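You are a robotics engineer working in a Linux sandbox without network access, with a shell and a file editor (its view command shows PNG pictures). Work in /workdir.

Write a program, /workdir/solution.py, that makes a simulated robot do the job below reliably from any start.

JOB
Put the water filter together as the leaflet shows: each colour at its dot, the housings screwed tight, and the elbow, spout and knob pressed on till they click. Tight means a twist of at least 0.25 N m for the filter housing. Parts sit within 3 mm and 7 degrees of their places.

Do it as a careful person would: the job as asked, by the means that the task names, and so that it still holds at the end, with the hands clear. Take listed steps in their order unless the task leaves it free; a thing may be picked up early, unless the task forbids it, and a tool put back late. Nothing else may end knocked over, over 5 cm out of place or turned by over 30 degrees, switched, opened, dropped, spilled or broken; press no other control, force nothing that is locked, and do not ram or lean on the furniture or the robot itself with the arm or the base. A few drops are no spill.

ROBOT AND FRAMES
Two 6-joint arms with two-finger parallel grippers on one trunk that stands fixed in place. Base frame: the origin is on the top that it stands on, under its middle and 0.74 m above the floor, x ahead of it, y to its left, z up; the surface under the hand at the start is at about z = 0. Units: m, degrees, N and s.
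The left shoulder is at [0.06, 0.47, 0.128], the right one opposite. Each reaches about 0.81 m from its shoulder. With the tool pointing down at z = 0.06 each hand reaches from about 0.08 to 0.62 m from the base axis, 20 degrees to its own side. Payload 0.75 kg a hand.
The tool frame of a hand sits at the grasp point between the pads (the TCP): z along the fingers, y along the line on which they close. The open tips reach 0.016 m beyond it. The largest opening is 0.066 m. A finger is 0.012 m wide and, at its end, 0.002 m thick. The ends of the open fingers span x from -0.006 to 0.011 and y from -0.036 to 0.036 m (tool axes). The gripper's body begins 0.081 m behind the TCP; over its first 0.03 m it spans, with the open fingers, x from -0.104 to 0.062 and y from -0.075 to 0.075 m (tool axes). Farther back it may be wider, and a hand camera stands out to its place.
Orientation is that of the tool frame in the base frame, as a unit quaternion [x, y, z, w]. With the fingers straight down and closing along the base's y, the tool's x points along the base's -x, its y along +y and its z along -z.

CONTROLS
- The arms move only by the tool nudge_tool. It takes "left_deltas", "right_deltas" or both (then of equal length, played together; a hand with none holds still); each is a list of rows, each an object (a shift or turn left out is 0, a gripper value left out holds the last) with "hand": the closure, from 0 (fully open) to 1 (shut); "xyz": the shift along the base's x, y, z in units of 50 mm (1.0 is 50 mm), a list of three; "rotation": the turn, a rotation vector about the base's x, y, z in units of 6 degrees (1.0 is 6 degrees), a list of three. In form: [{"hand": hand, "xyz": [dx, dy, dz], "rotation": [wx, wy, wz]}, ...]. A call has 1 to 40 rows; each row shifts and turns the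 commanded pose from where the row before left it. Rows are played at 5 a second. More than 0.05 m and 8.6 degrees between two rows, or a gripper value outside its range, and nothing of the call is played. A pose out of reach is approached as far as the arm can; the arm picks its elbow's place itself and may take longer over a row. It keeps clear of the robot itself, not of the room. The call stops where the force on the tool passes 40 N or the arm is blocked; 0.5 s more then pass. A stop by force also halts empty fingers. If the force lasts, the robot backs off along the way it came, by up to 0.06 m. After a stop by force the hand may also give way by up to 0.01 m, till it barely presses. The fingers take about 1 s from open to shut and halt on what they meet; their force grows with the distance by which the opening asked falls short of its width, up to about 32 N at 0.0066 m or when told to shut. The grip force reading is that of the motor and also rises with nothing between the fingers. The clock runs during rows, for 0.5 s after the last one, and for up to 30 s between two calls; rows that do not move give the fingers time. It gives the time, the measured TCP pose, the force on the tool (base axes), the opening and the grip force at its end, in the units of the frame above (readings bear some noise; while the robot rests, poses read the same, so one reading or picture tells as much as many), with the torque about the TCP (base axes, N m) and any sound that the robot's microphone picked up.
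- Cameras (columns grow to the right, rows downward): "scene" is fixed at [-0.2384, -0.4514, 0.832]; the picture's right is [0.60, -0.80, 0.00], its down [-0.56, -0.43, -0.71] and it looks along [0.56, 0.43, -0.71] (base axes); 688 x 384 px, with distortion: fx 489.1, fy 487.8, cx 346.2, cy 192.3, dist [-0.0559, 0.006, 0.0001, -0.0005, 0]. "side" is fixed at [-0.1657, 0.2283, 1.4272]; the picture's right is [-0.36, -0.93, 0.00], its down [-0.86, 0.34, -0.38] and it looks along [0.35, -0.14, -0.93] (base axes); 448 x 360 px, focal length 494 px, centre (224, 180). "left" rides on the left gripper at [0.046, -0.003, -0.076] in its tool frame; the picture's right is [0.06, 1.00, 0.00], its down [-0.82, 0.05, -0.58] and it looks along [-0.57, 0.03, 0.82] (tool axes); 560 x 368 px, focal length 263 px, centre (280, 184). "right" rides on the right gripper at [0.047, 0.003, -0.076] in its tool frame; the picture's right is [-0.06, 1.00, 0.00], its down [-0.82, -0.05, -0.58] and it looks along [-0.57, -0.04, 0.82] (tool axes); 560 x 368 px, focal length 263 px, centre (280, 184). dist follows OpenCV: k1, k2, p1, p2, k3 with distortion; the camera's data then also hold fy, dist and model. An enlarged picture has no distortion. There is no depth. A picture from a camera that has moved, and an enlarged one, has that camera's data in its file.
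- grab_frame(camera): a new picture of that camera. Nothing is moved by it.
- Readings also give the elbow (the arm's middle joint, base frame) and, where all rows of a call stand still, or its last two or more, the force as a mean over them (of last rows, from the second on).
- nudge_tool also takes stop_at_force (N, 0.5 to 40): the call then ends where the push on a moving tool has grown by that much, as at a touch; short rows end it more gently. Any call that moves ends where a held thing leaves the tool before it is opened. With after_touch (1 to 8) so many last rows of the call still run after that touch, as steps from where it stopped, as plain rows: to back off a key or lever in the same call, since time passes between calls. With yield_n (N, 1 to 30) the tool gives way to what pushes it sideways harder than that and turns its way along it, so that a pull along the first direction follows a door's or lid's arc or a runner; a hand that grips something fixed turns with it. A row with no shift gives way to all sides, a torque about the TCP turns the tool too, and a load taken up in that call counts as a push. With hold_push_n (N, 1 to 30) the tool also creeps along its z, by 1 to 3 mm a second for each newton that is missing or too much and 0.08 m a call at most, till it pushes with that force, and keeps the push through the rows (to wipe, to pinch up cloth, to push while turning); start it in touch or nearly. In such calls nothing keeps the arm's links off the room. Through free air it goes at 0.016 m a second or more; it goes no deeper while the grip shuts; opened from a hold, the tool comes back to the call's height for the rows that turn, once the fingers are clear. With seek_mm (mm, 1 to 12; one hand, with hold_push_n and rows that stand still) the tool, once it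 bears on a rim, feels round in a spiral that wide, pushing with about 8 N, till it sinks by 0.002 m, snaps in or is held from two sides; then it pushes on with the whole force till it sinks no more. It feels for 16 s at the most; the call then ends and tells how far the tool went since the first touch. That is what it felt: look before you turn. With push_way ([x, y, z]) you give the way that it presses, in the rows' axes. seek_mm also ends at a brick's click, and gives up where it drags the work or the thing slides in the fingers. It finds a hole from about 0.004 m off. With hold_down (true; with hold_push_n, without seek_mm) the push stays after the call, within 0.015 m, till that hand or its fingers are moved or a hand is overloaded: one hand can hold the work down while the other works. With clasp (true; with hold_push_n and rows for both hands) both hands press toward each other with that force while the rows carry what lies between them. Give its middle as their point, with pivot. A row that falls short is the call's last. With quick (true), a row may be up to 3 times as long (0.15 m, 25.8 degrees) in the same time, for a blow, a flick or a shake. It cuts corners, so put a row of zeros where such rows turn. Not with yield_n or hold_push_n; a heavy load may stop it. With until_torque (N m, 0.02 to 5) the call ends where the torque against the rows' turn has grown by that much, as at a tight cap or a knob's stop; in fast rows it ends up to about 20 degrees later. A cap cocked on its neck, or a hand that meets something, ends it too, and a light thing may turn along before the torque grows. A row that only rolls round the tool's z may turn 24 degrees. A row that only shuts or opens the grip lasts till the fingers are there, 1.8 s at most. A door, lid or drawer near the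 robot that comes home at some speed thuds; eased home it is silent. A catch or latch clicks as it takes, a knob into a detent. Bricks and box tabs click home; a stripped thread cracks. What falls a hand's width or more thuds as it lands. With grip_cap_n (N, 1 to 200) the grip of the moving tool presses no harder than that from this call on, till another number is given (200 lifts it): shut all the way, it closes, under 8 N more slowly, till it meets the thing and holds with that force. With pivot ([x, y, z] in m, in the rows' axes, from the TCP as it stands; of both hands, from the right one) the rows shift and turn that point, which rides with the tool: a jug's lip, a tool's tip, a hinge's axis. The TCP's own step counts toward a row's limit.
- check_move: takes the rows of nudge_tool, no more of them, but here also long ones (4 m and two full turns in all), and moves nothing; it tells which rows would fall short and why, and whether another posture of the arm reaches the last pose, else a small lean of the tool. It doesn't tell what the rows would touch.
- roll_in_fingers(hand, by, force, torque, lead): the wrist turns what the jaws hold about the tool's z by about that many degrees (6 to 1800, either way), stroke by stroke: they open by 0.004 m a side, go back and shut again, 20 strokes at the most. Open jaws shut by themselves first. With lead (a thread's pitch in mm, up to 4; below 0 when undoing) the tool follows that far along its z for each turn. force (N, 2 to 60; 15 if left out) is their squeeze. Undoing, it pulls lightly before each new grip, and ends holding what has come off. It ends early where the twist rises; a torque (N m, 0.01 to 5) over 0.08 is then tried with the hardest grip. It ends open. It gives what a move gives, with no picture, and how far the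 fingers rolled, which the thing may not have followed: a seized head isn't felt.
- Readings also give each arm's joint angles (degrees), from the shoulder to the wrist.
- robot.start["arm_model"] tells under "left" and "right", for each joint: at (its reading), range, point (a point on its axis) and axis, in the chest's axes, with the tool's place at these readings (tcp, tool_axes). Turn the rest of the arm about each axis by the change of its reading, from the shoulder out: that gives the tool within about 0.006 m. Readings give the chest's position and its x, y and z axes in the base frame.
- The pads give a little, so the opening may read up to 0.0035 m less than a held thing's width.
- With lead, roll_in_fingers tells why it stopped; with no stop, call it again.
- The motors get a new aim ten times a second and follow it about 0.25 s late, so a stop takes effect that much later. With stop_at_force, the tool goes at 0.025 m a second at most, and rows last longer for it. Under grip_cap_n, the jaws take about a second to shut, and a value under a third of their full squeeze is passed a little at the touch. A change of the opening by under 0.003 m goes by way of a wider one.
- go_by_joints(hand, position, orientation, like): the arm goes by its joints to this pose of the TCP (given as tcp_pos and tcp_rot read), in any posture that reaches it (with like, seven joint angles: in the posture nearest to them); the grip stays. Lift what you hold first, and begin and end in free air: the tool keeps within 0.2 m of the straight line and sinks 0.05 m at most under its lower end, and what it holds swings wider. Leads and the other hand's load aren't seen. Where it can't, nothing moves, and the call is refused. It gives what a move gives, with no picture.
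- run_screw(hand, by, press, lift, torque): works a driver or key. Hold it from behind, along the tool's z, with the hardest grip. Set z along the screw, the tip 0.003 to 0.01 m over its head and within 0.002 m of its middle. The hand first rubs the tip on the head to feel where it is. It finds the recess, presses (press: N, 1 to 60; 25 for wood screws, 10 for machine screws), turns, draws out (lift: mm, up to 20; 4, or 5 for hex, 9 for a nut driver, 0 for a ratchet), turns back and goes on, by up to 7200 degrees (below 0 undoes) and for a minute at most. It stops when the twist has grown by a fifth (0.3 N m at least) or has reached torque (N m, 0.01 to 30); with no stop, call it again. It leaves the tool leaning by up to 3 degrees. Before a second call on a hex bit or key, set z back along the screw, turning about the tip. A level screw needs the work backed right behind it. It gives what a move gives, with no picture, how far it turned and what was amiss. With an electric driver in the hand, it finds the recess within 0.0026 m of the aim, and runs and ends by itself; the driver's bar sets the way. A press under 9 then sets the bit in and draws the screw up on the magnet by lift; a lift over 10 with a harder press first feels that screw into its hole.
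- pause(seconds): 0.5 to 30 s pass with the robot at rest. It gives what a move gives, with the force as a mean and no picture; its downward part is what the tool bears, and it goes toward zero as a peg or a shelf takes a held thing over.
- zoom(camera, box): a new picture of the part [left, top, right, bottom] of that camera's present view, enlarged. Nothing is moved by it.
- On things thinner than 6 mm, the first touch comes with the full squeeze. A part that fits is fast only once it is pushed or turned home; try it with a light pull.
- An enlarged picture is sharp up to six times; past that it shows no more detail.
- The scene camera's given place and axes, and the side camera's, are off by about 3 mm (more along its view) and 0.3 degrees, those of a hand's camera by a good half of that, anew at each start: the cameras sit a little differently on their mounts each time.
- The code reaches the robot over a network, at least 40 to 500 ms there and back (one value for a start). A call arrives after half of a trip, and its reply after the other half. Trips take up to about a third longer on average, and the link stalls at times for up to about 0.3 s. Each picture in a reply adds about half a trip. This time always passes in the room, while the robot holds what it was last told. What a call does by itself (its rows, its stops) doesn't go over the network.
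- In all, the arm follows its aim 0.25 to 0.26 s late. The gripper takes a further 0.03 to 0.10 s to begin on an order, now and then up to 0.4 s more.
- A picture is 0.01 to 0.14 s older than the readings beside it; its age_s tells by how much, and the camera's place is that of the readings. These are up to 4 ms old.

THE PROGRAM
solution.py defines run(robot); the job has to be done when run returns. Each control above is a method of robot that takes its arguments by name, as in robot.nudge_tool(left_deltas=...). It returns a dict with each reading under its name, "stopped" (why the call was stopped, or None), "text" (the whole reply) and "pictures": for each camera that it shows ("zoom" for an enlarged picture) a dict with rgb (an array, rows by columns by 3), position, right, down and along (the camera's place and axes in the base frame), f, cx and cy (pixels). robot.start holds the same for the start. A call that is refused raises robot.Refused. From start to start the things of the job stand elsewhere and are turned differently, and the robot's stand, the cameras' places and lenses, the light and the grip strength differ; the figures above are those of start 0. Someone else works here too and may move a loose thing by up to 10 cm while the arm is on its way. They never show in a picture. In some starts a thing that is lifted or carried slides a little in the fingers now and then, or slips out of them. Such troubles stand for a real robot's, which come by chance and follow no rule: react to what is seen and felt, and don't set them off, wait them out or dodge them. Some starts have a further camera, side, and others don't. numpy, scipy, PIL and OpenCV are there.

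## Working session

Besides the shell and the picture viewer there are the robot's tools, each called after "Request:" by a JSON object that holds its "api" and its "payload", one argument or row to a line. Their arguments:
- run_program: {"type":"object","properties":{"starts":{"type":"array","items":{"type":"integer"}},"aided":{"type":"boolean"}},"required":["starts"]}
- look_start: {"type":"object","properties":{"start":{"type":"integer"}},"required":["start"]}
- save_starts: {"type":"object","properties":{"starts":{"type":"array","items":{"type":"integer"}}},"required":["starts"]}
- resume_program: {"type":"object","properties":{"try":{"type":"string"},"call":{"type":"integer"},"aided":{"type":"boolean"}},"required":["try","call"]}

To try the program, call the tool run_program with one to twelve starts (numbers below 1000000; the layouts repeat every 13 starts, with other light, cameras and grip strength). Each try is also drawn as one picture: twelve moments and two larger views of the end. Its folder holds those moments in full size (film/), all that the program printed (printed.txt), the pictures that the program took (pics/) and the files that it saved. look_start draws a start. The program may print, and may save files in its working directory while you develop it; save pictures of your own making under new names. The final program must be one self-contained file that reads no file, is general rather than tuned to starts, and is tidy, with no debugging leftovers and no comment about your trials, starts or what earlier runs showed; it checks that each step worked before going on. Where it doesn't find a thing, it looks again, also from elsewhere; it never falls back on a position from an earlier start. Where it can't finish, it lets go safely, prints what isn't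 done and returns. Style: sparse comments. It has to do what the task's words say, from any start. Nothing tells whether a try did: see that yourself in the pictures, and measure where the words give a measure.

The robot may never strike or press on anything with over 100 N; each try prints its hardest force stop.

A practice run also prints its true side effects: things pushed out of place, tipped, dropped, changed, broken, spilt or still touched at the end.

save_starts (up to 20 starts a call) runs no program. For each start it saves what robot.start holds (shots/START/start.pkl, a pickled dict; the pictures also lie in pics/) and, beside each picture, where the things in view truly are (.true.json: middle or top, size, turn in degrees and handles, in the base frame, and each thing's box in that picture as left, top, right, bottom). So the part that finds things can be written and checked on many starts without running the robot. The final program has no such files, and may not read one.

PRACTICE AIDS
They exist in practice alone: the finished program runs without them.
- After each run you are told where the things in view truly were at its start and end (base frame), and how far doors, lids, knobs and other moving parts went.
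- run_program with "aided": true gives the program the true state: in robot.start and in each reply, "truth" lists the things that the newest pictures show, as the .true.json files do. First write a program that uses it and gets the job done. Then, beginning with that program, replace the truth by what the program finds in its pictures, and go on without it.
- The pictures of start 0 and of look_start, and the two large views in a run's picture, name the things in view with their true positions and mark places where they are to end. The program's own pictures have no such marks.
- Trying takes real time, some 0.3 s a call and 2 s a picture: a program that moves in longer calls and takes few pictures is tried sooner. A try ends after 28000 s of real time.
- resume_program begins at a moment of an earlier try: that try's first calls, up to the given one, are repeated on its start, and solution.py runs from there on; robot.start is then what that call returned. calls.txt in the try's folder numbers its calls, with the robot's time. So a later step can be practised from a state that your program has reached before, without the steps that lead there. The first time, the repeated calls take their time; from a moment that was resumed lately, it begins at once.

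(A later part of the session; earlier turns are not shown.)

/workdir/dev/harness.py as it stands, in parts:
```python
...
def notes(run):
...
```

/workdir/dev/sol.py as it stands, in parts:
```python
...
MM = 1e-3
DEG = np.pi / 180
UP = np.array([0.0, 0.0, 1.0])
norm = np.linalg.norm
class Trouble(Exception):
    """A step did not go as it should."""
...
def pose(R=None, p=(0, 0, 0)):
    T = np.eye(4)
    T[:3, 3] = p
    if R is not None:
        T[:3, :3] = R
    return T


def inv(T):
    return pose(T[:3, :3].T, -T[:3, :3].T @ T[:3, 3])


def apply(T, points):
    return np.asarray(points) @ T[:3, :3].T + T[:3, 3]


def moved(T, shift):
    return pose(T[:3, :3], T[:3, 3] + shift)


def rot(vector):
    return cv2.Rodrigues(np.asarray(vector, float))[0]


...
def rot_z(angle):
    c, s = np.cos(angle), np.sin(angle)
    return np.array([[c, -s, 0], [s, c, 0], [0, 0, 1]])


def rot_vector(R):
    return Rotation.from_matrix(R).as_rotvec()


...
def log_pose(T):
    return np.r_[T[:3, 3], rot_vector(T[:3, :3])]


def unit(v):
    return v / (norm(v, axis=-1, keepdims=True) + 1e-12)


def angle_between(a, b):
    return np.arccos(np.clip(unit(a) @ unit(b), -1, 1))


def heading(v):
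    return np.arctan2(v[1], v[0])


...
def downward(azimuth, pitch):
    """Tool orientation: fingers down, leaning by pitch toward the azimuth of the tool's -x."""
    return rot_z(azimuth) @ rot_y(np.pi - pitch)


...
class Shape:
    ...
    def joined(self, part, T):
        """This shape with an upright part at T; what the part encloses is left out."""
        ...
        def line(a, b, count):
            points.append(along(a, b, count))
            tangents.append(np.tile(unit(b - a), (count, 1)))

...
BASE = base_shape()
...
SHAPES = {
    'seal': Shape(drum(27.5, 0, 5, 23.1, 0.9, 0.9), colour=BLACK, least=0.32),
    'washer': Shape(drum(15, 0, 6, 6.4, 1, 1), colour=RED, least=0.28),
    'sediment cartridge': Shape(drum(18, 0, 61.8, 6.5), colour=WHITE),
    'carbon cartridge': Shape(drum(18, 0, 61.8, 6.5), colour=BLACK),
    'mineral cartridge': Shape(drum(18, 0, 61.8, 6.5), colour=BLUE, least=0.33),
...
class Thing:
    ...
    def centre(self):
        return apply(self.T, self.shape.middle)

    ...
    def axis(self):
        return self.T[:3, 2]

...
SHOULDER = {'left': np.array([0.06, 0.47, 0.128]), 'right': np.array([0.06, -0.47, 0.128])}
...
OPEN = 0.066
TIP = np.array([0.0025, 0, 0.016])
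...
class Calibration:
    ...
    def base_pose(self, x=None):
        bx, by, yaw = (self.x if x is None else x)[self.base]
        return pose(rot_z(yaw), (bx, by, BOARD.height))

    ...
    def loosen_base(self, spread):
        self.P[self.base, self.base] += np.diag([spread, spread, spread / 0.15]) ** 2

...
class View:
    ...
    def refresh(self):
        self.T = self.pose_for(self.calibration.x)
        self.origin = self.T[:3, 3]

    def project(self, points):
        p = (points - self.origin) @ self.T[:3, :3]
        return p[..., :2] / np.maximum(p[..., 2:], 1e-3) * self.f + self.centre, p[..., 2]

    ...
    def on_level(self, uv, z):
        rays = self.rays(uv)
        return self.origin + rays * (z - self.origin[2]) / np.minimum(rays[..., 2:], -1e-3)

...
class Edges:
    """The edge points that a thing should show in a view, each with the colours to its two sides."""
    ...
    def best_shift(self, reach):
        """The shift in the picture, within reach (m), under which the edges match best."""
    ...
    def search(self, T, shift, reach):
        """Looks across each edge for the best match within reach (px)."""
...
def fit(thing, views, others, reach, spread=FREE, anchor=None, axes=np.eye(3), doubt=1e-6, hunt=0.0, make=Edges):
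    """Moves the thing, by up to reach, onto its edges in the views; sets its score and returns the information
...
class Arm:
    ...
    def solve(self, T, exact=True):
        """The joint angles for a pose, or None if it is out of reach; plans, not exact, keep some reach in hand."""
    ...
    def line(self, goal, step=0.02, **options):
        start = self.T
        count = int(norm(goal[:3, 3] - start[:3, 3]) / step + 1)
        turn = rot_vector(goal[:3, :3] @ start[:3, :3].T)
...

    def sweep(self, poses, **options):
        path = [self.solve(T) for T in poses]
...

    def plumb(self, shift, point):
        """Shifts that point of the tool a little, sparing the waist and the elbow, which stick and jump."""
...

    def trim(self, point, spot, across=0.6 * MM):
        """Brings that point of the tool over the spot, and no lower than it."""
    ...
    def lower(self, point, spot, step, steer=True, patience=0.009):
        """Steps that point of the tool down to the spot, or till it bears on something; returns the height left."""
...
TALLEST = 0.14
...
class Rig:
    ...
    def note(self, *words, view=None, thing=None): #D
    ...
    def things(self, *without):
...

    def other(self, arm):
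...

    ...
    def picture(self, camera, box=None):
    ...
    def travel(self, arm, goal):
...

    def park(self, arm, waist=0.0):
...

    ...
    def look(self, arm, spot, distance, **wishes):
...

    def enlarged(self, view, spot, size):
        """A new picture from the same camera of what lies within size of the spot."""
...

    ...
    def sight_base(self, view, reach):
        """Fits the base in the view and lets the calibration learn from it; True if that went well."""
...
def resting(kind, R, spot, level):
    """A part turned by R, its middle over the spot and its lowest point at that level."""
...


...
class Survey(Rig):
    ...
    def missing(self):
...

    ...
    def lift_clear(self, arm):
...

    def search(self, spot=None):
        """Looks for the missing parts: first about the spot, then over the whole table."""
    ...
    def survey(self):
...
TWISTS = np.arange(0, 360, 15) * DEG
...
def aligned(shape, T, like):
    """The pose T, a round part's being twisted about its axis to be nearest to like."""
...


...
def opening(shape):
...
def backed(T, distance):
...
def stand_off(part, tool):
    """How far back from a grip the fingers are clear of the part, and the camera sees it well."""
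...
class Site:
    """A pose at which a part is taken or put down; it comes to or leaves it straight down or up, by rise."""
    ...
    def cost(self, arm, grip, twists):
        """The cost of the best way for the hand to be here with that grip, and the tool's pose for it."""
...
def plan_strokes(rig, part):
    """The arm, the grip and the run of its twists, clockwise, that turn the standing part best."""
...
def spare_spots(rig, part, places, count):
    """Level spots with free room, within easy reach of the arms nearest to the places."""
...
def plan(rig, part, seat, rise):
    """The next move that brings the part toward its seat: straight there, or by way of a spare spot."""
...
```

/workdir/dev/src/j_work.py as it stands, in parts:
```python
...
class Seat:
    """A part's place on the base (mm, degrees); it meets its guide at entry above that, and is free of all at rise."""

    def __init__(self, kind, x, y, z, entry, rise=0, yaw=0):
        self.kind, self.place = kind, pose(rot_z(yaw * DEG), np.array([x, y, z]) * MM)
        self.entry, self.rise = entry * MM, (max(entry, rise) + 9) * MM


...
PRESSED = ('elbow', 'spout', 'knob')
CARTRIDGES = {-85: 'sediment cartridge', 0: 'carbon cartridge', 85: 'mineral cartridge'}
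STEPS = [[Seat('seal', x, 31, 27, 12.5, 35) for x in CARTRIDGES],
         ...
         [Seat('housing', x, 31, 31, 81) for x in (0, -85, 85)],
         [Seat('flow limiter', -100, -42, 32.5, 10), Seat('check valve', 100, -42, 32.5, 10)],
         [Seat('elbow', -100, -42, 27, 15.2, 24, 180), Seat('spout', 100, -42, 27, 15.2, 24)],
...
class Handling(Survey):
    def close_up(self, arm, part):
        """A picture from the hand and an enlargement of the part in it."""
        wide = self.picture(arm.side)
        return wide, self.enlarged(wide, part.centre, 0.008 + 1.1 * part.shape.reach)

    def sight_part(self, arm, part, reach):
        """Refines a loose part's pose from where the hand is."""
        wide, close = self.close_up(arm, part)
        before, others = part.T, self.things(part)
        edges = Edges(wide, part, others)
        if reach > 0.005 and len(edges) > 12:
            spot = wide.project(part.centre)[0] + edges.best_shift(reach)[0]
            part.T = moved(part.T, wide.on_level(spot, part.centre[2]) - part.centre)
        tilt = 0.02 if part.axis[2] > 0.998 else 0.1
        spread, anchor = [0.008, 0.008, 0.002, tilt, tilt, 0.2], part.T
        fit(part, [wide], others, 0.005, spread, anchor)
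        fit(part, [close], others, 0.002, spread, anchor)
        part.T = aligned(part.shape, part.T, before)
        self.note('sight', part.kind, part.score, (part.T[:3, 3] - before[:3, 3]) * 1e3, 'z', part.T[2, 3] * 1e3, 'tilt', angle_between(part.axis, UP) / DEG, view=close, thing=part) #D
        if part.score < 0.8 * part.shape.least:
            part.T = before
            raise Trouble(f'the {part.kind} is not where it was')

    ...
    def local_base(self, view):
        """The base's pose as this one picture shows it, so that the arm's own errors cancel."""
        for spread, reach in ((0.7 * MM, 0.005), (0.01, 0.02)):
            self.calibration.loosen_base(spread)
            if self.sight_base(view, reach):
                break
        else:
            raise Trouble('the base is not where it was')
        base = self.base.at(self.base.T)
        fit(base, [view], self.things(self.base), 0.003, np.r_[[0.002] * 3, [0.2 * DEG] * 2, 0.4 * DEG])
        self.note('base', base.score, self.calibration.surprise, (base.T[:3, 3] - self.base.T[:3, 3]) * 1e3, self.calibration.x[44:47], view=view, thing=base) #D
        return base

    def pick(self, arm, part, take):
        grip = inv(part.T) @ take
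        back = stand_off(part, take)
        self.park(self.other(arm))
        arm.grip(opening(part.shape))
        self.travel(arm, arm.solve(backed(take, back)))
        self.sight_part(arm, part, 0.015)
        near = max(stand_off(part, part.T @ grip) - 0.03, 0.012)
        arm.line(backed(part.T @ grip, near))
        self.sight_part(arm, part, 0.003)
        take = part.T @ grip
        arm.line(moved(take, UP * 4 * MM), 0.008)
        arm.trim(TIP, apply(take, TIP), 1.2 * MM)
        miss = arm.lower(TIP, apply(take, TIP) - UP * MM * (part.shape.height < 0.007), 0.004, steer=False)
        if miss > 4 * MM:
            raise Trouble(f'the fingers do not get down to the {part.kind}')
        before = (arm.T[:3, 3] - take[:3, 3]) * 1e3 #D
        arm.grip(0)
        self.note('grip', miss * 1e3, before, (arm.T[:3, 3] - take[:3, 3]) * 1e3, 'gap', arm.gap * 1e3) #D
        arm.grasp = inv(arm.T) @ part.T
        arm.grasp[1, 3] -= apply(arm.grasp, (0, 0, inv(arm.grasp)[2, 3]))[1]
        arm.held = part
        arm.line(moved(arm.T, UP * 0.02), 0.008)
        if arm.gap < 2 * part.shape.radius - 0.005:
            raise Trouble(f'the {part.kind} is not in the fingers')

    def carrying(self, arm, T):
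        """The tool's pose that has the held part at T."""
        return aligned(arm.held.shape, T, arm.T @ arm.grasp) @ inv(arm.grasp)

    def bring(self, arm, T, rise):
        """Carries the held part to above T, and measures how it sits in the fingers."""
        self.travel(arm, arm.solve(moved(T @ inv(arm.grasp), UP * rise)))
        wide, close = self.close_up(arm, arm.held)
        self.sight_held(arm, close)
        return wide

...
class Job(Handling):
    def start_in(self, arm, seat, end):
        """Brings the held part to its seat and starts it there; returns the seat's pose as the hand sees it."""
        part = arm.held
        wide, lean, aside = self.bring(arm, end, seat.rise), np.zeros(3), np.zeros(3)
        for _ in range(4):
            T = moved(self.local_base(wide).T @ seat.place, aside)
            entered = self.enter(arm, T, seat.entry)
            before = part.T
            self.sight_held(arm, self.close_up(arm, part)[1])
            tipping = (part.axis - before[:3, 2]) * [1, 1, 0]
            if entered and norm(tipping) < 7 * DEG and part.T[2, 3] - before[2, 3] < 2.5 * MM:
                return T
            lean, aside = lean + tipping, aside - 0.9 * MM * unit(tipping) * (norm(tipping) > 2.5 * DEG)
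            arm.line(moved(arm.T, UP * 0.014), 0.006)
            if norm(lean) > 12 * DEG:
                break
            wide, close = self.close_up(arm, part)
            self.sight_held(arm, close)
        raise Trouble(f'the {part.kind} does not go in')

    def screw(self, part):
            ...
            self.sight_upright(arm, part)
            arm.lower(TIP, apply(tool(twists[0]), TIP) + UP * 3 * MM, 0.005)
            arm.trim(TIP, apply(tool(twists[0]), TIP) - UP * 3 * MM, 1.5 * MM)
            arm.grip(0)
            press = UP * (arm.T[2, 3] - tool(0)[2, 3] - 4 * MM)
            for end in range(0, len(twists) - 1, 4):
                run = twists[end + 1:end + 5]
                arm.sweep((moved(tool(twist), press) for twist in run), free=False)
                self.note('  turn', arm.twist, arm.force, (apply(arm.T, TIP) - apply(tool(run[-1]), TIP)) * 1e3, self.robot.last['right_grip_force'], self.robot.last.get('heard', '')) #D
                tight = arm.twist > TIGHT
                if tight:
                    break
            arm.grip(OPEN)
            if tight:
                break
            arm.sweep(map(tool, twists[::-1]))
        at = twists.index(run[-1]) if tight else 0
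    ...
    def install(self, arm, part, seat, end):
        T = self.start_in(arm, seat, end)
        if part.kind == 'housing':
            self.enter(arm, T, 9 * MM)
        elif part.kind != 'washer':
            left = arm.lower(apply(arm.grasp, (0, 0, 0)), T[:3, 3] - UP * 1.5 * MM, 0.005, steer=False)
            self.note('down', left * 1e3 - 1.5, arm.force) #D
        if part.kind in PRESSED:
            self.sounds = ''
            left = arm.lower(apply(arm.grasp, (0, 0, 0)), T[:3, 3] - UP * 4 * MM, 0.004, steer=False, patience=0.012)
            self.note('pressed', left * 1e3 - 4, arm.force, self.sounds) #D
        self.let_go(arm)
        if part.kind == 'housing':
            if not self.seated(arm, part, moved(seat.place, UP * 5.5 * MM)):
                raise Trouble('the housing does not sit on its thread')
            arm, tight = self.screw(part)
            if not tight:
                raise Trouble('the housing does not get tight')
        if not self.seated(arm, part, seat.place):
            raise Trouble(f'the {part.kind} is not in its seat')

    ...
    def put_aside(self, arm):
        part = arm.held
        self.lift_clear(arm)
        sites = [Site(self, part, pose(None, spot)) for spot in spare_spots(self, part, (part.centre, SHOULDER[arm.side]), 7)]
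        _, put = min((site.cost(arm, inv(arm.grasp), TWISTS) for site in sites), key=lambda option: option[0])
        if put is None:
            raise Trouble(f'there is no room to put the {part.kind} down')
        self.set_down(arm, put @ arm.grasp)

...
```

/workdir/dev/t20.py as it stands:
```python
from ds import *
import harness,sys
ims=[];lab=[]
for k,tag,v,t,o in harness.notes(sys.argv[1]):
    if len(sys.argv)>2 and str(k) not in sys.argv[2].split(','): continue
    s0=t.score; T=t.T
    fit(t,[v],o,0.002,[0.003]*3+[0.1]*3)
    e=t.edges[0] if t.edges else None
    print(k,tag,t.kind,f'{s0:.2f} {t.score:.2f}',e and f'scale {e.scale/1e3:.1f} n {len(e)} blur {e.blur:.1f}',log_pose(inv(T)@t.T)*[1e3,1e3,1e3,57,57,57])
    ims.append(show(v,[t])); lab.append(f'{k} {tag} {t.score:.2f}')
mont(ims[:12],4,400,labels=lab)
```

View /workdir/pics/t.png

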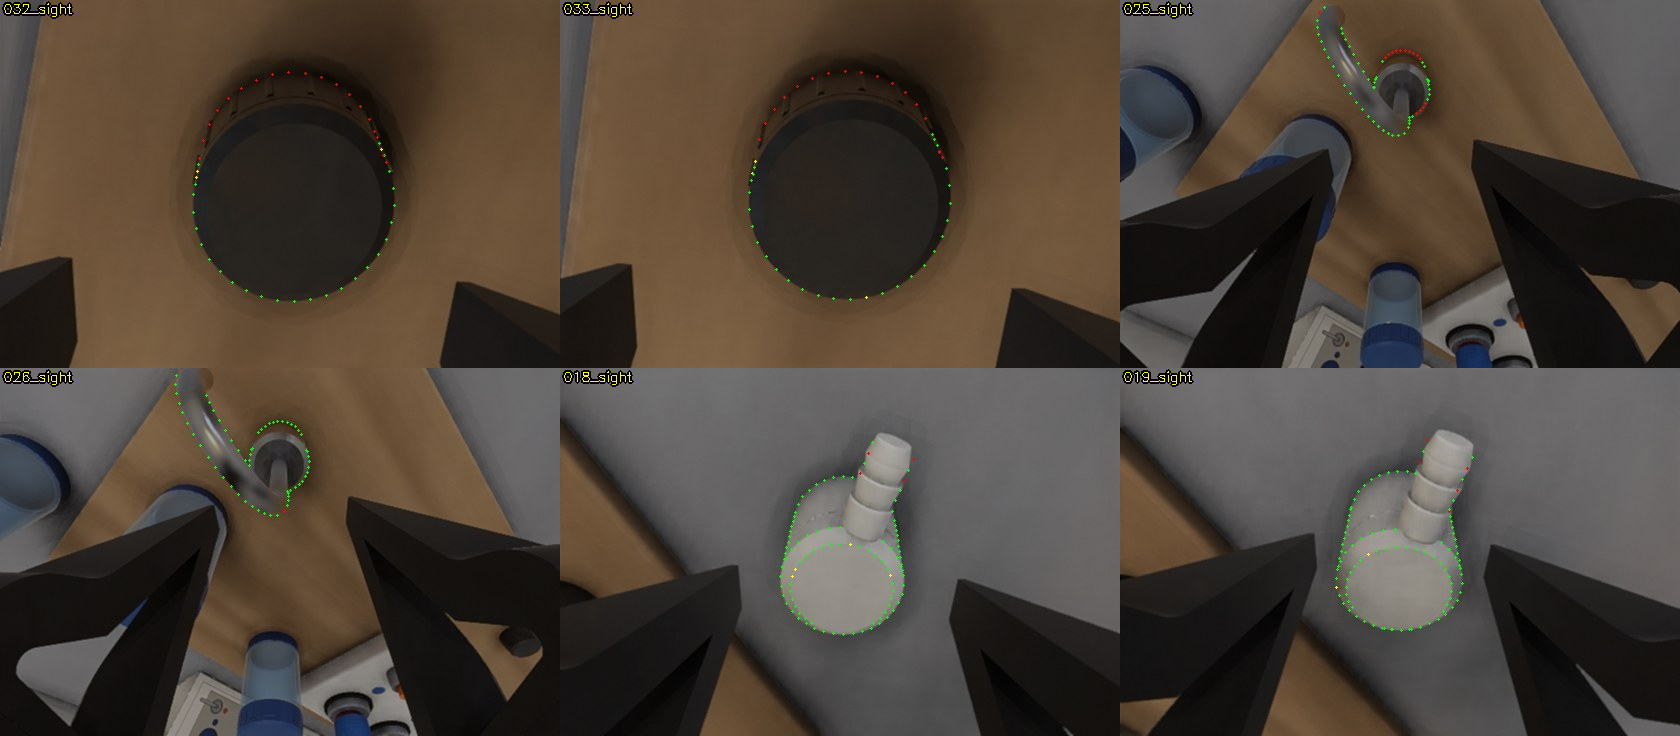

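```bash
cd /workdir/dev; cp -r src /tmp/src_0345
rm src/j_work.py
cat > src/j_handle.py <<'EOF'
# ---------------------------------------------------------------- handling parts

class Handling(Survey):
    def close_up(self, arm, part):
        """A picture from the hand and an enlargement of the part in it."""
        wide = self.picture(arm.side)
        return wide, self.enlarged(wide, part.centre, 0.008 + 1.1 * part.shape.reach)

    def sight_part(self, arm, part, reach):
        """Refines a loose part's pose from where the hand is."""
        wide, close = self.close_up(arm, part)
        before, others = part.T, self.things(part)
        edges = Edges(wide, part, others)
        if reach > 0.005 and len(edges) > 12:
            spot = wide.project(part.centre)[0] + edges.best_shift(reach)[0]
            part.T = moved(part.T, wide.on_level(spot, part.centre[2]) - part.centre)
        tilt = 0.02 if part.axis[2] > 0.998 else 0.1
        spread, anchor = [0.008, 0.008, 0.002, tilt, tilt, 0.2], part.T
        fit(part, [wide], others, 0.005, spread, anchor)
        fit(part, [close], others, 0.002, spread, anchor)
        part.T = aligned(part.shape, part.T, before)
        self.note('sight', part.kind, part.score, (part.T[:3, 3] - before[:3, 3]) * 1e3, 'z', part.T[2, 3] * 1e3, 'tilt', angle_between(part.axis, UP) / DEG, view=close, thing=part) #D
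        if part.score < part.shape.close * 0.7 ** self.doubts(part):
            part.T = before
            raise Trouble(f'the {part.kind} is not where it was')

    def sight_held(self, arm, view):
        """Measures how the part sits in the fingers, where it may have slid or swung."""
        part, tool = arm.held, self.calibration.tool(arm.side, view.q)
        anchor, others, tips = tool @ arm.grasp, self.things(part), apply(tool, TIP)
        axes = np.c_[unit(np.cross(tool[:3, 1], anchor[:3, 2])), tool[:3, 1], anchor[:3, 2]]

        def settled(slide, swing):
            guess = moved(pose(rot(tool[:3, 1] * swing * DEG), tips) @ pose(None, -tips) @ anchor, -UP * slide)
            option = part.at(guess)
            for reach in (0.004, 0.0015):
                fit(option, [view], others, reach, [0.004, 0.001, 0.004, 1.5 * DEG, 8 * DEG, 8 * DEG], guess, axes)
            return option

        best = settled(0, 0)
        if best.score < max(0.45, 0.75 * part.score):
            slips = [settled(slide, swing) for slide in np.arange(0, 0.4 * part.shape.height, 0.005) for swing in (0, -15, 15, -32, 32)]
            best = max([best] + [t for t in slips if t.score > best.score + 0.1], key=lambda t: t.score)
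        part.T, part.score, part.edges = best.T, best.score, best.edges
        self.note('held', part.kind, part.score, axes.T @ (part.centre - apply(anchor, part.shape.middle)) * 1e3, axes.T @ rot_vector(part.T[:3, :3] @ anchor[:3, :3].T) / DEG, view=view, thing=part) #D
        arm.grasp = inv(tool) @ part.T

    def local_base(self, view):
        """The base's pose as this one picture shows it, so that the arm's own errors cancel."""
        for spread, reach in ((0.7 * MM, 0.005), (0.01, 0.02)):
            self.calibration.loosen_base(spread)
            if self.sight_base(view, reach):
                break
        else:
            self.note('nobase', view=view, thing=self.base) #D
            raise Trouble('the base is not where it was')
        base = self.base.at(self.base.T)
        fit(base, [view], self.things(self.base), 0.003, np.r_[[0.002] * 3, [0.2 * DEG] * 2, 0.4 * DEG])
        self.note('base', base.score, self.calibration.surprise, (base.T[:3, 3] - self.base.T[:3, 3]) * 1e3, self.calibration.x[44:47], view=view, thing=base) #D
        return base

    def misfit(self, arm, part, place):
        """How far the part is from that place on the base, as a shift and a turn; None if it is not to be seen there."""
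        part.T = self.base.T @ place
        wide, close = self.close_up(arm, part)
        base = self.local_base(wide)
        close.refresh()
        part.T = anchor = base.T @ place
        for reach in (0.004, 0.0015):
            fit(part, [close], [base] + self.things(part, self.base), reach, [0.001, 0.001, 0.005, 0.1, 0.1, 0.2], anchor)
        off = log_pose(inv(anchor) @ part.T)
        self.note('seated', part.kind, part.score, off[:3] * 1e3, off[3:] / DEG, view=close, thing=part) #D
        return off if part.score > 0.85 * part.shape.close else None

    def pick(self, arm, part, take):
        grip = inv(part.T) @ take
        self.park(self.other(arm))
        arm.grip(opening(part.shape))
        self.travel(arm, arm.solve(backed(take, stand_off(part, take))))
        self.sight_part(arm, part, 0.015)
        near = max(stand_off(part, part.T @ grip) - 0.03, 0.012)
        arm.line(backed(part.T @ grip, near))
        self.sight_part(arm, part, 0.003)
        take = part.T @ grip
        self.tried.append(take)
        arm.line(moved(take, UP * 4 * MM), 0.008)
        arm.trim(TIP, apply(take, TIP), 1.2 * MM)
        miss = arm.lower(TIP, apply(take, TIP) - UP * MM * (part.shape.height < 0.007), 0.004, steer=False)
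        if miss > 4 * MM:
            raise Trouble(f'the fingers do not get down to the {part.kind}')
        before = (arm.T[:3, 3] - take[:3, 3]) * 1e3 #D
        arm.grip(0)
        self.note('grip', miss * 1e3, before, (arm.T[:3, 3] - take[:3, 3]) * 1e3, 'gap', arm.gap * 1e3, self.robot.last[arm.side + '_grip_force']) #D
        arm.grasp = inv(arm.T) @ part.T
        arm.grasp[1, 3] -= apply(arm.grasp, (0, 0, inv(arm.grasp)[2, 3]))[1]
        arm.held = part
        if arm.holds():
            arm.line(moved(arm.T, UP * max(0.02, self.depth(part) + 0.008)), 0.008)
        if not arm.holds():
            raise Trouble(f'the {part.kind} is not in the fingers')
        self.tried.pop()

    def depth(self, part):
        """How far the part must rise to be off whatever pin of the base it sits on."""
        low = apply(part.T, part.shape.hull)[:, 2].min()
        cones = self.base.shape.cones
        under = norm(apply(self.base.T, cones[:, :3])[:, :2] - part.T[:2, 3], axis=1) < part.shape.radius
        return cones[under, 3].max(initial=0) + self.base.T[2, 3] - low

    def carrying(self, arm, T):
        """The tool's pose that has the held part at T."""
        return aligned(arm.held.shape, T, arm.T @ arm.grasp) @ inv(arm.grasp)

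    def bring(self, arm, T, rise):
        """Carries the held part to above T, and measures how it sits in the fingers."""
        self.travel(arm, arm.solve(moved(T @ inv(arm.grasp), UP * (rise + arm.held.shape.slide))))
        wide, close = self.close_up(arm, arm.held)
        self.sight_held(arm, close)
        return wide

    def let_go(self, arm):
        part, arm.held = arm.held, None
        arm.grip(opening(part.shape))
        arm.line(backed(arm.T, stand_off(part, arm.T)), 0.01)

    def set_down(self, arm, T):
        part = arm.held
        self.bring(arm, T, LIFT)
        arm.line(self.carrying(arm, moved(T, UP * 6 * MM)), 0.006)
        arm.lower(apply(arm.grasp, (0, 0, 0)), T[:3, 3] - UP * MM, 0.004, steer=False, patience=0.005)
        part.T = aligned(part.shape, pose(T[:3, :3], np.r_[part.T[:2, 3], T[2, 3]]), part.T)
        self.let_go(arm)

    def put_aside(self, arm):
        """Stands the held part on a spare spot; if it sits too far askew for that, lays it there as it comes."""
        part = arm.held
        self.lift_clear(arm)
        spots = spare_spots(self, part, (part.centre, SHOULDER[arm.side]), 7)
        upright = [Site(self, part, pose(None, spot)).cost(arm, inv(arm.grasp), TWISTS) for spot in spots]
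        _, put = min(upright, key=lambda option: option[0], default=(0, None))
        if put is not None:
            return self.set_down(arm, put @ arm.grasp)
        for spot, pitch in itertools.product(spots, (0, 20, 40)):
            T = resting(part.kind, downward(heading(spot - SHOULDER[arm.side]), pitch * DEG) @ arm.grasp[:3, :3], spot, spot[2] + 0.004).T
            if Site(self, part, T).cost(arm, inv(arm.grasp), (0,))[1] is not None:
                return self.set_down(arm, T)
        raise Trouble(f'there is no room to put the {part.kind} down')

    def enter(self, arm, T, entry):
        """Lowers the held part till its foot is just past the entry of its seat T; True if it got there."""
        part, foot = arm.held, apply(arm.grasp, (0, 0, 0))
        goal = self.carrying(arm, moved(T, UP * (entry + 8 * MM)))
        shift = goal[:3, 3] - arm.T[:3, 3]
        if norm(shift[:2]) > 0.005 or abs(shift[2]) > 0.007 or norm(log_pose(inv(goal) @ arm.T)[3:]) > 2 * DEG:
            arm.line(goal, 0.006)
        gate = T[:3, 3] + UP * (entry + 4.5 * MM)
        arm.lower(foot, gate, 0.004)
        arm.trim(foot, gate)
        left = arm.lower(foot, T[:3, 3] + UP * (entry - 3.5 * MM), 0.004, patience=0.007)
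        self.note('enter', left * 1e3, (part.T[:3, 3] - T[:3, 3]) * 1e3, angle_between(part.axis, T[:3, 2]) / DEG, arm.force) #D
        return left < 2 * MM

    def start_in(self, arm, seat, end):
        """Brings the held part to its seat and starts it there; returns the seat's pose as the hand sees it."""
        part = arm.held
        wide, lean, aside = self.bring(arm, end, seat.rise), np.zeros(3), np.zeros(3)
        self.tried.append(end @ inv(arm.grasp))
        for _ in range(4):
            T = moved(self.local_base(wide).T @ seat.place, aside)
            entered = self.enter(arm, T, seat.entry)
            before = part.T
            self.sight_held(arm, self.close_up(arm, part)[1])
            tipping = (part.axis - before[:3, 2]) * [1, 1, 0]
            if entered and norm(tipping) < 7 * DEG and part.T[2, 3] - before[2, 3] < 2.5 * MM:
                self.tried.pop()
                return T
            lean, aside = lean + tipping, aside - 0.9 * MM * unit(tipping) * (norm(tipping) > 2.5 * DEG)
            arm.line(moved(arm.T, UP * 0.014), 0.006)
            if norm(lean) > 12 * DEG:
                break
            wide, close = self.close_up(arm, part)
            self.sight_held(arm, close)
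        raise Trouble(f'the {part.kind} does not go in')


EOF
cat > src/k_job.py <<'EOF'
# ---------------------------------------------------------------- the job

CARTRIDGES = {-85: 'sediment cartridge', 0: 'carbon cartridge', 85: 'mineral cartridge'}
PRESSED = ('elbow', 'spout', 'knob')
PITCH = 2 * MM
TIGHT, TIGHT_ENOUGH = 0.34, 0.27  # N m beyond the wrist's own friction


class Seat:
    """A part's place on the base (mm, degrees); it meets its guide at entry above that, and is free of all at rise."""

    def __init__(self, kind, x, y, z, entry, rise=0, yaw=0):
        self.kind, self.place = kind, pose(rot_z(yaw * DEG), np.array([x, y, z]) * MM)
        self.entry, self.rise = entry * MM, (max(entry, rise) + 9) * MM
        self.done, self.tries = False, 0
        self.part, self.lift = None, 0.0  # a housing that is on but not yet tight, and how high it stands


def leaflet_steps():
    return [[Seat('seal', x, 31, 27, 12.5, 35) for x in CARTRIDGES],
            [Seat('washer', x, 31, 39.5, 22.5) for x in CARTRIDGES],
            [Seat(kind, x, 31, 45, 17) for x, kind in CARTRIDGES.items()],
            [Seat('cap', x, 31, 100, 7) for x in CARTRIDGES],
            [Seat('housing', x, 31, 31, 81) for x in (0, -85, 85)],
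            [Seat('flow limiter', -100, -42, 34, 8.5), Seat('check valve', 100, -42, 34, 8.5)],
            [Seat('elbow', -100, -42, 26.5, 15.7, 26, 180), Seat('spout', 100, -42, 26.5, 15.7, 26)],
            [Seat('knob', 0, -42, 27, 13)]]


class Job(Handling):
    def __init__(self, robot):
        super().__init__(robot)
        self.steps = leaflet_steps()
        self.seats = sum(self.steps, [])
        self.busy, self.upset = None, False

    def mark(self, seat, done):
        """Notes whether a seat is filled; what is in place counts as part of the base."""
        seat.done, seat.part = done, None
        self.done, self.base.shape = [s.kind for s in self.seats if s.done], BASE
        for s in self.seats:
            if s.done:
                self.base.shape = self.base.shape.joined(SHAPES[s.kind], s.place)

    def sits(self, arm, seat, part):
        """Whether the part is seen on its seat; a housing may still stand high on its thread."""
        housing = part.kind == 'housing'
        off = self.misfit(arm, part, moved(seat.place, UP * seat.lift))
        if off is None or norm(off[:2]) > 2.5 * MM or norm(off[3:5]) > 5.5 * DEG:
            return False
        if housing:
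            seat.lift += off[2]
        return -2 * MM < seat.lift < 8 * MM if housing else norm(off[:3]) < 2.8 * MM

    def accept(self, seat, part):
        if part.kind == 'housing' and seat.part is None:
            seat.part = part
        else:
            self.parts.remove(part)
            self.mark(seat, True)
            self.note('DONE', seat.kind) #D
        self.busy = None

    def fill(self, seat):
        """Moves a part onto the seat, or to a spare spot from which that is easier."""
        loose = [t for t in self.parts if t.kind == seat.kind and all(s.part is not t for s in self.seats)]
        if not loose:
            raise Trouble(f'no {seat.kind} is to be seen')
        move, part = min([(plan(self, t, self.base.T @ seat.place, seat.rise), t) for t in loose], key=lambda m: m[0].cost)
        self.busy, arm = part, move.arm
        if arm is None:
            raise Trouble(f'no grip on the {seat.kind} is within reach')
        self.note('PLAN', seat.kind, seat.place[:2, 3] * 1e3, arm.side, move.final, move.cost, angle_between(move.take[:3, 2], -UP) / DEG, angle_between(move.put[:3, 2], -UP) / DEG, part.centre * 1e3) #D
        part.T = move.start.part.T
        end = move.put @ inv(move.take) @ part.T
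        self.pick(arm, part, move.take)
        if not move.final:
            return self.set_down(arm, end)
        self.sounds = ''
        T = self.start_in(arm, seat, end)
        foot = apply(arm.grasp, (0, 0, 0))
        if part.kind == 'housing':
            self.enter(arm, T, 9 * MM)
            seat.lift = 5.5 * MM
        elif part.kind in PRESSED:
            self.press_on(arm, foot, T)
        elif part.kind != 'washer':
            left = arm.lower(foot, T[:3, 3] - UP * 1.5 * MM, 0.005, steer=False, patience=0.007)
            self.note('down', left * 1e3 - 1.5, arm.force) #D
        self.let_go(arm)
        if not self.sits(arm, seat, part) and 'snap' not in self.sounds:
            raise Trouble(f'the {part.kind} is not in its seat')
        self.accept(seat, part)

    def press_on(self, arm, foot, T):
        arm.lower(foot, T[:3, 3] + UP * 4 * MM, 0.004, steer=False, patience=0.004)
        for _ in range(9):
            if 'snap' in self.sounds:
                return
            arm.plumb(-UP * 3 * MM, foot)
            self.note('press', (apply(arm.T, foot) - T[:3, 3]) * 1e3, arm.force) #D
        if 'snap' not in self.sounds:
            raise Trouble(f'the {arm.held.kind} does not click')

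    def screw(self, seat):
        """Turns the housing stroke by stroke, and at the end by little, till it is tight."""
        self.busy = part = seat.part
        arm, grip, twists = plan_strokes(self, part)
        first, last = twists[0], twists[-1]
        self.note('strokes', arm.side, angle_between(grip[:3, 2], -UP) / DEG, (first - last) / DEG) #D

        def tool(twist):
            return pose(rot_z(twist), part.T[:3, 3]) @ grip

        def turn(start, stop, down=0.0, free=True):
            angles = np.linspace(start, stop, int(np.ceil(abs(stop - start) / (15.1 * DEG))) + 2)[1:]
            arm.sweep((moved(tool(a), -UP * down) for a in angles), free=free)

        self.park(self.other(arm))
        arm.grip(OPEN)
        at = middle = (first + last) / 2
        self.travel(arm, arm.solve(backed(tool(at), 0.035)))
        self.sight_part(arm, part, 0.008)
        arm.line(tool(at), 0.008)
        left, idle, peak, slips = seat.lift / PITCH * 360 * DEG, [0.1], 0.0, 0
        while peak < TIGHT and slips < 3 and left > -450 * DEG:
            turn(at, first)
            self.sight_upright(arm, part)
            arm.lower(TIP, apply(tool(first), TIP) + UP * 3 * MM, 0.005)
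            arm.trim(TIP, apply(tool(first), TIP) - UP * 3 * MM, 1.5 * MM)
            arm.grip(0)
            at, width, loads = first, arm.gap, [0.0, 0.0]
            down = tool(0)[2, 3] - arm.T[2, 3] + (4 if len(idle) == 1 else 2) * MM
            while at > last + DEG and peak < TIGHT:
                step = min((60 if left > 230 * DEG else 10) * DEG, at - last)
                turn(at, at - step, down, free=False)
                at, left = at - step, left - step
                self.note('  turn', left / DEG, arm.twist, arm.force, (apply(arm.T, TIP) - apply(tool(at), TIP)) * 1e3, arm.gap * 1e3) #D
                loads.append(arm.twist - np.median(idle))
                idle += [arm.twist] * int(left > 170 * DEG)
                peak = max(peak, loads[-1])
                if arm.gap < width - 0.8 * MM or 0.2 < loads[-3] > loads[-1] - 0.015:
                    slips += peak > 0.15
                    break
            arm.grip(OPEN)
        turn(at, middle)
        arm.line(backed(arm.T, 0.04), 0.01)
        seat.lift = max(0.0, left / (360 * DEG) * PITCH)
        self.note('screwed', peak, slips, left / DEG) #D
        if not self.sits(arm, seat, part) or seat.lift > 2 * MM or peak < TIGHT_ENOUGH:
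            raise Trouble('the housing is not tight')
        self.accept(seat, part)

    def sight_upright(self, arm, part):
        """Follows a housing, and the base under it, between the open fingers."""
        view, before = self.picture(arm.side), part.T
        fit(part, [view], self.things(part), 0.004, [0.003, 0.003, 0.001, 0.003, 0.003, 0.01])
        self.note('upright', part.score, (part.T[:3, 3] - before[:3, 3]) * 1e3, view=view, thing=part) #D
        if part.score < 0.85 * part.shape.close:
            raise Trouble(f'the {part.kind} is not where it was')
        self.calibration.x[self.calibration.base][:2] += 0.7 * (part.T[:2, 3] - before[:2, 3])
        self.calibration.loosen_base(norm(part.T[:2, 3] - before[:2, 3]))
        self.base.T = self.calibration.base_pose()

    def free_hands(self):
        for arm in self.arms.values():
            if arm.holds():
                self.put_aside(arm)
            elif arm.gap < OPEN - 0.003 or apply(arm.T, TIP)[2] < TALLEST:
                arm.held = None
                arm.grip(max(arm.gap, opening(self.busy.shape)) if self.busy else OPEN)
                with contextlib.suppress(Trouble):
                    arm.line(backed(arm.T, 0.03), 0.01)
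            self.lift_clear(arm)
            arm.grip(OPEN)

    def check_base(self):
        """Looks at each seat that a loose part may have left or fallen into."""
        self.locate_base()
        for column in {tuple(s.place[:2, 3]) for s in self.seats}:
            seats = [s for s in self.seats if tuple(s.place[:2, 3]) == column]
            filled = sum(s.done for s in seats)
            if filled < len(seats) and seats[filled].kind in self.missing() and seats[filled].kind not in PRESSED:
                if self.check_seat(seats[filled]):
                    continue
            for seat in seats[:filled][::-1]:
                if seat.kind in PRESSED or seat.kind == 'housing' or self.check_seat(seat):
                    break

    def check_seat(self, seat):
        part, was_done = Thing(seat.kind, self.base.T @ seat.place), seat.done
        arm = self.nearest(part.centre)
        self.mark(seat, False)
        try:
            for turn in (0, 70)[:1 + was_done]:
                self.look(arm, part.centre, 0.24, turn=turn, below=16)
                seat.lift = 3 * MM * (seat.kind == 'housing')
                if self.sits(arm, seat, part):
                    self.parts.append(part)
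                    self.accept(seat, part)
                    return True
        except Trouble:
            self.mark(seat, was_done)
            raise
        return False

    def recover(self):
        """Frees the hands, checks the base and finds what has gone astray."""
        kept = any(arm.holds() for arm in self.arms.values())
        spot = self.base.centre if self.busy is None else self.busy.centre
        self.free_hands()
        if self.busy in self.parts and not kept:
            self.parts.remove(self.busy)
            self.lost.append(self.busy)
            for seat in self.seats:
                seat.part = None if seat.part is self.busy else seat.part
        if (np.abs(apply(inv(self.base.T), spot)[:2]) < BASE.box[:2] + 0.06).all():
            with self.warily():
                self.check_base()
        self.search(spot)
        self.busy, self.upset = None, False

    def assemble(self):
        for _ in range(120):
            waiting = next((step for step in self.steps if not all(s.done for s in step)), None)
            if waiting is None:
                return
            seat = min((s for s in waiting if not s.done), key=lambda s: s.tries // 5)
            seat.tries += 1
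            if seat.tries > 24:
                return
            try:
                if self.upset:
                    self.recover()
                elif seat.part:
                    self.screw(seat)
                else:
                    self.fill(seat)
            except Trouble as trouble:
                print(f'Trouble: {trouble}.')
                self.note('TROUBLE', trouble, *[np.r_[apply(a.T, TIP) * 1e3, a.gap * 1e3] for a in self.arms.values()]) #D
                self.upset = True
            self.robot.progress(self) #D

    def withdraw(self):
        with contextlib.suppress(Trouble):
            self.free_hands()
        for arm in self.arms.values():
            with contextlib.suppress(Trouble):
                self.park(arm)


def run(robot):
    job = Job(robot)
    try:
        job.survey()
        job.assemble()
    except Trouble as trouble:
        print(f'Trouble: {trouble}.')
    job.withdraw()
    undone = [seat.kind for seat in job.seats if not seat.done]
    print('Not done: ' + ', '.join(undone) if undone else 'The filter is put together.')
EOF
cat build.sh
```

```text
#!/bin/bash
cat /workdir/dev/src/[a-z]_*.py > /workdir/dev/sol.py
grep -v '#D$' /workdir/dev/sol.py > /workdir/dev/release.py
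```

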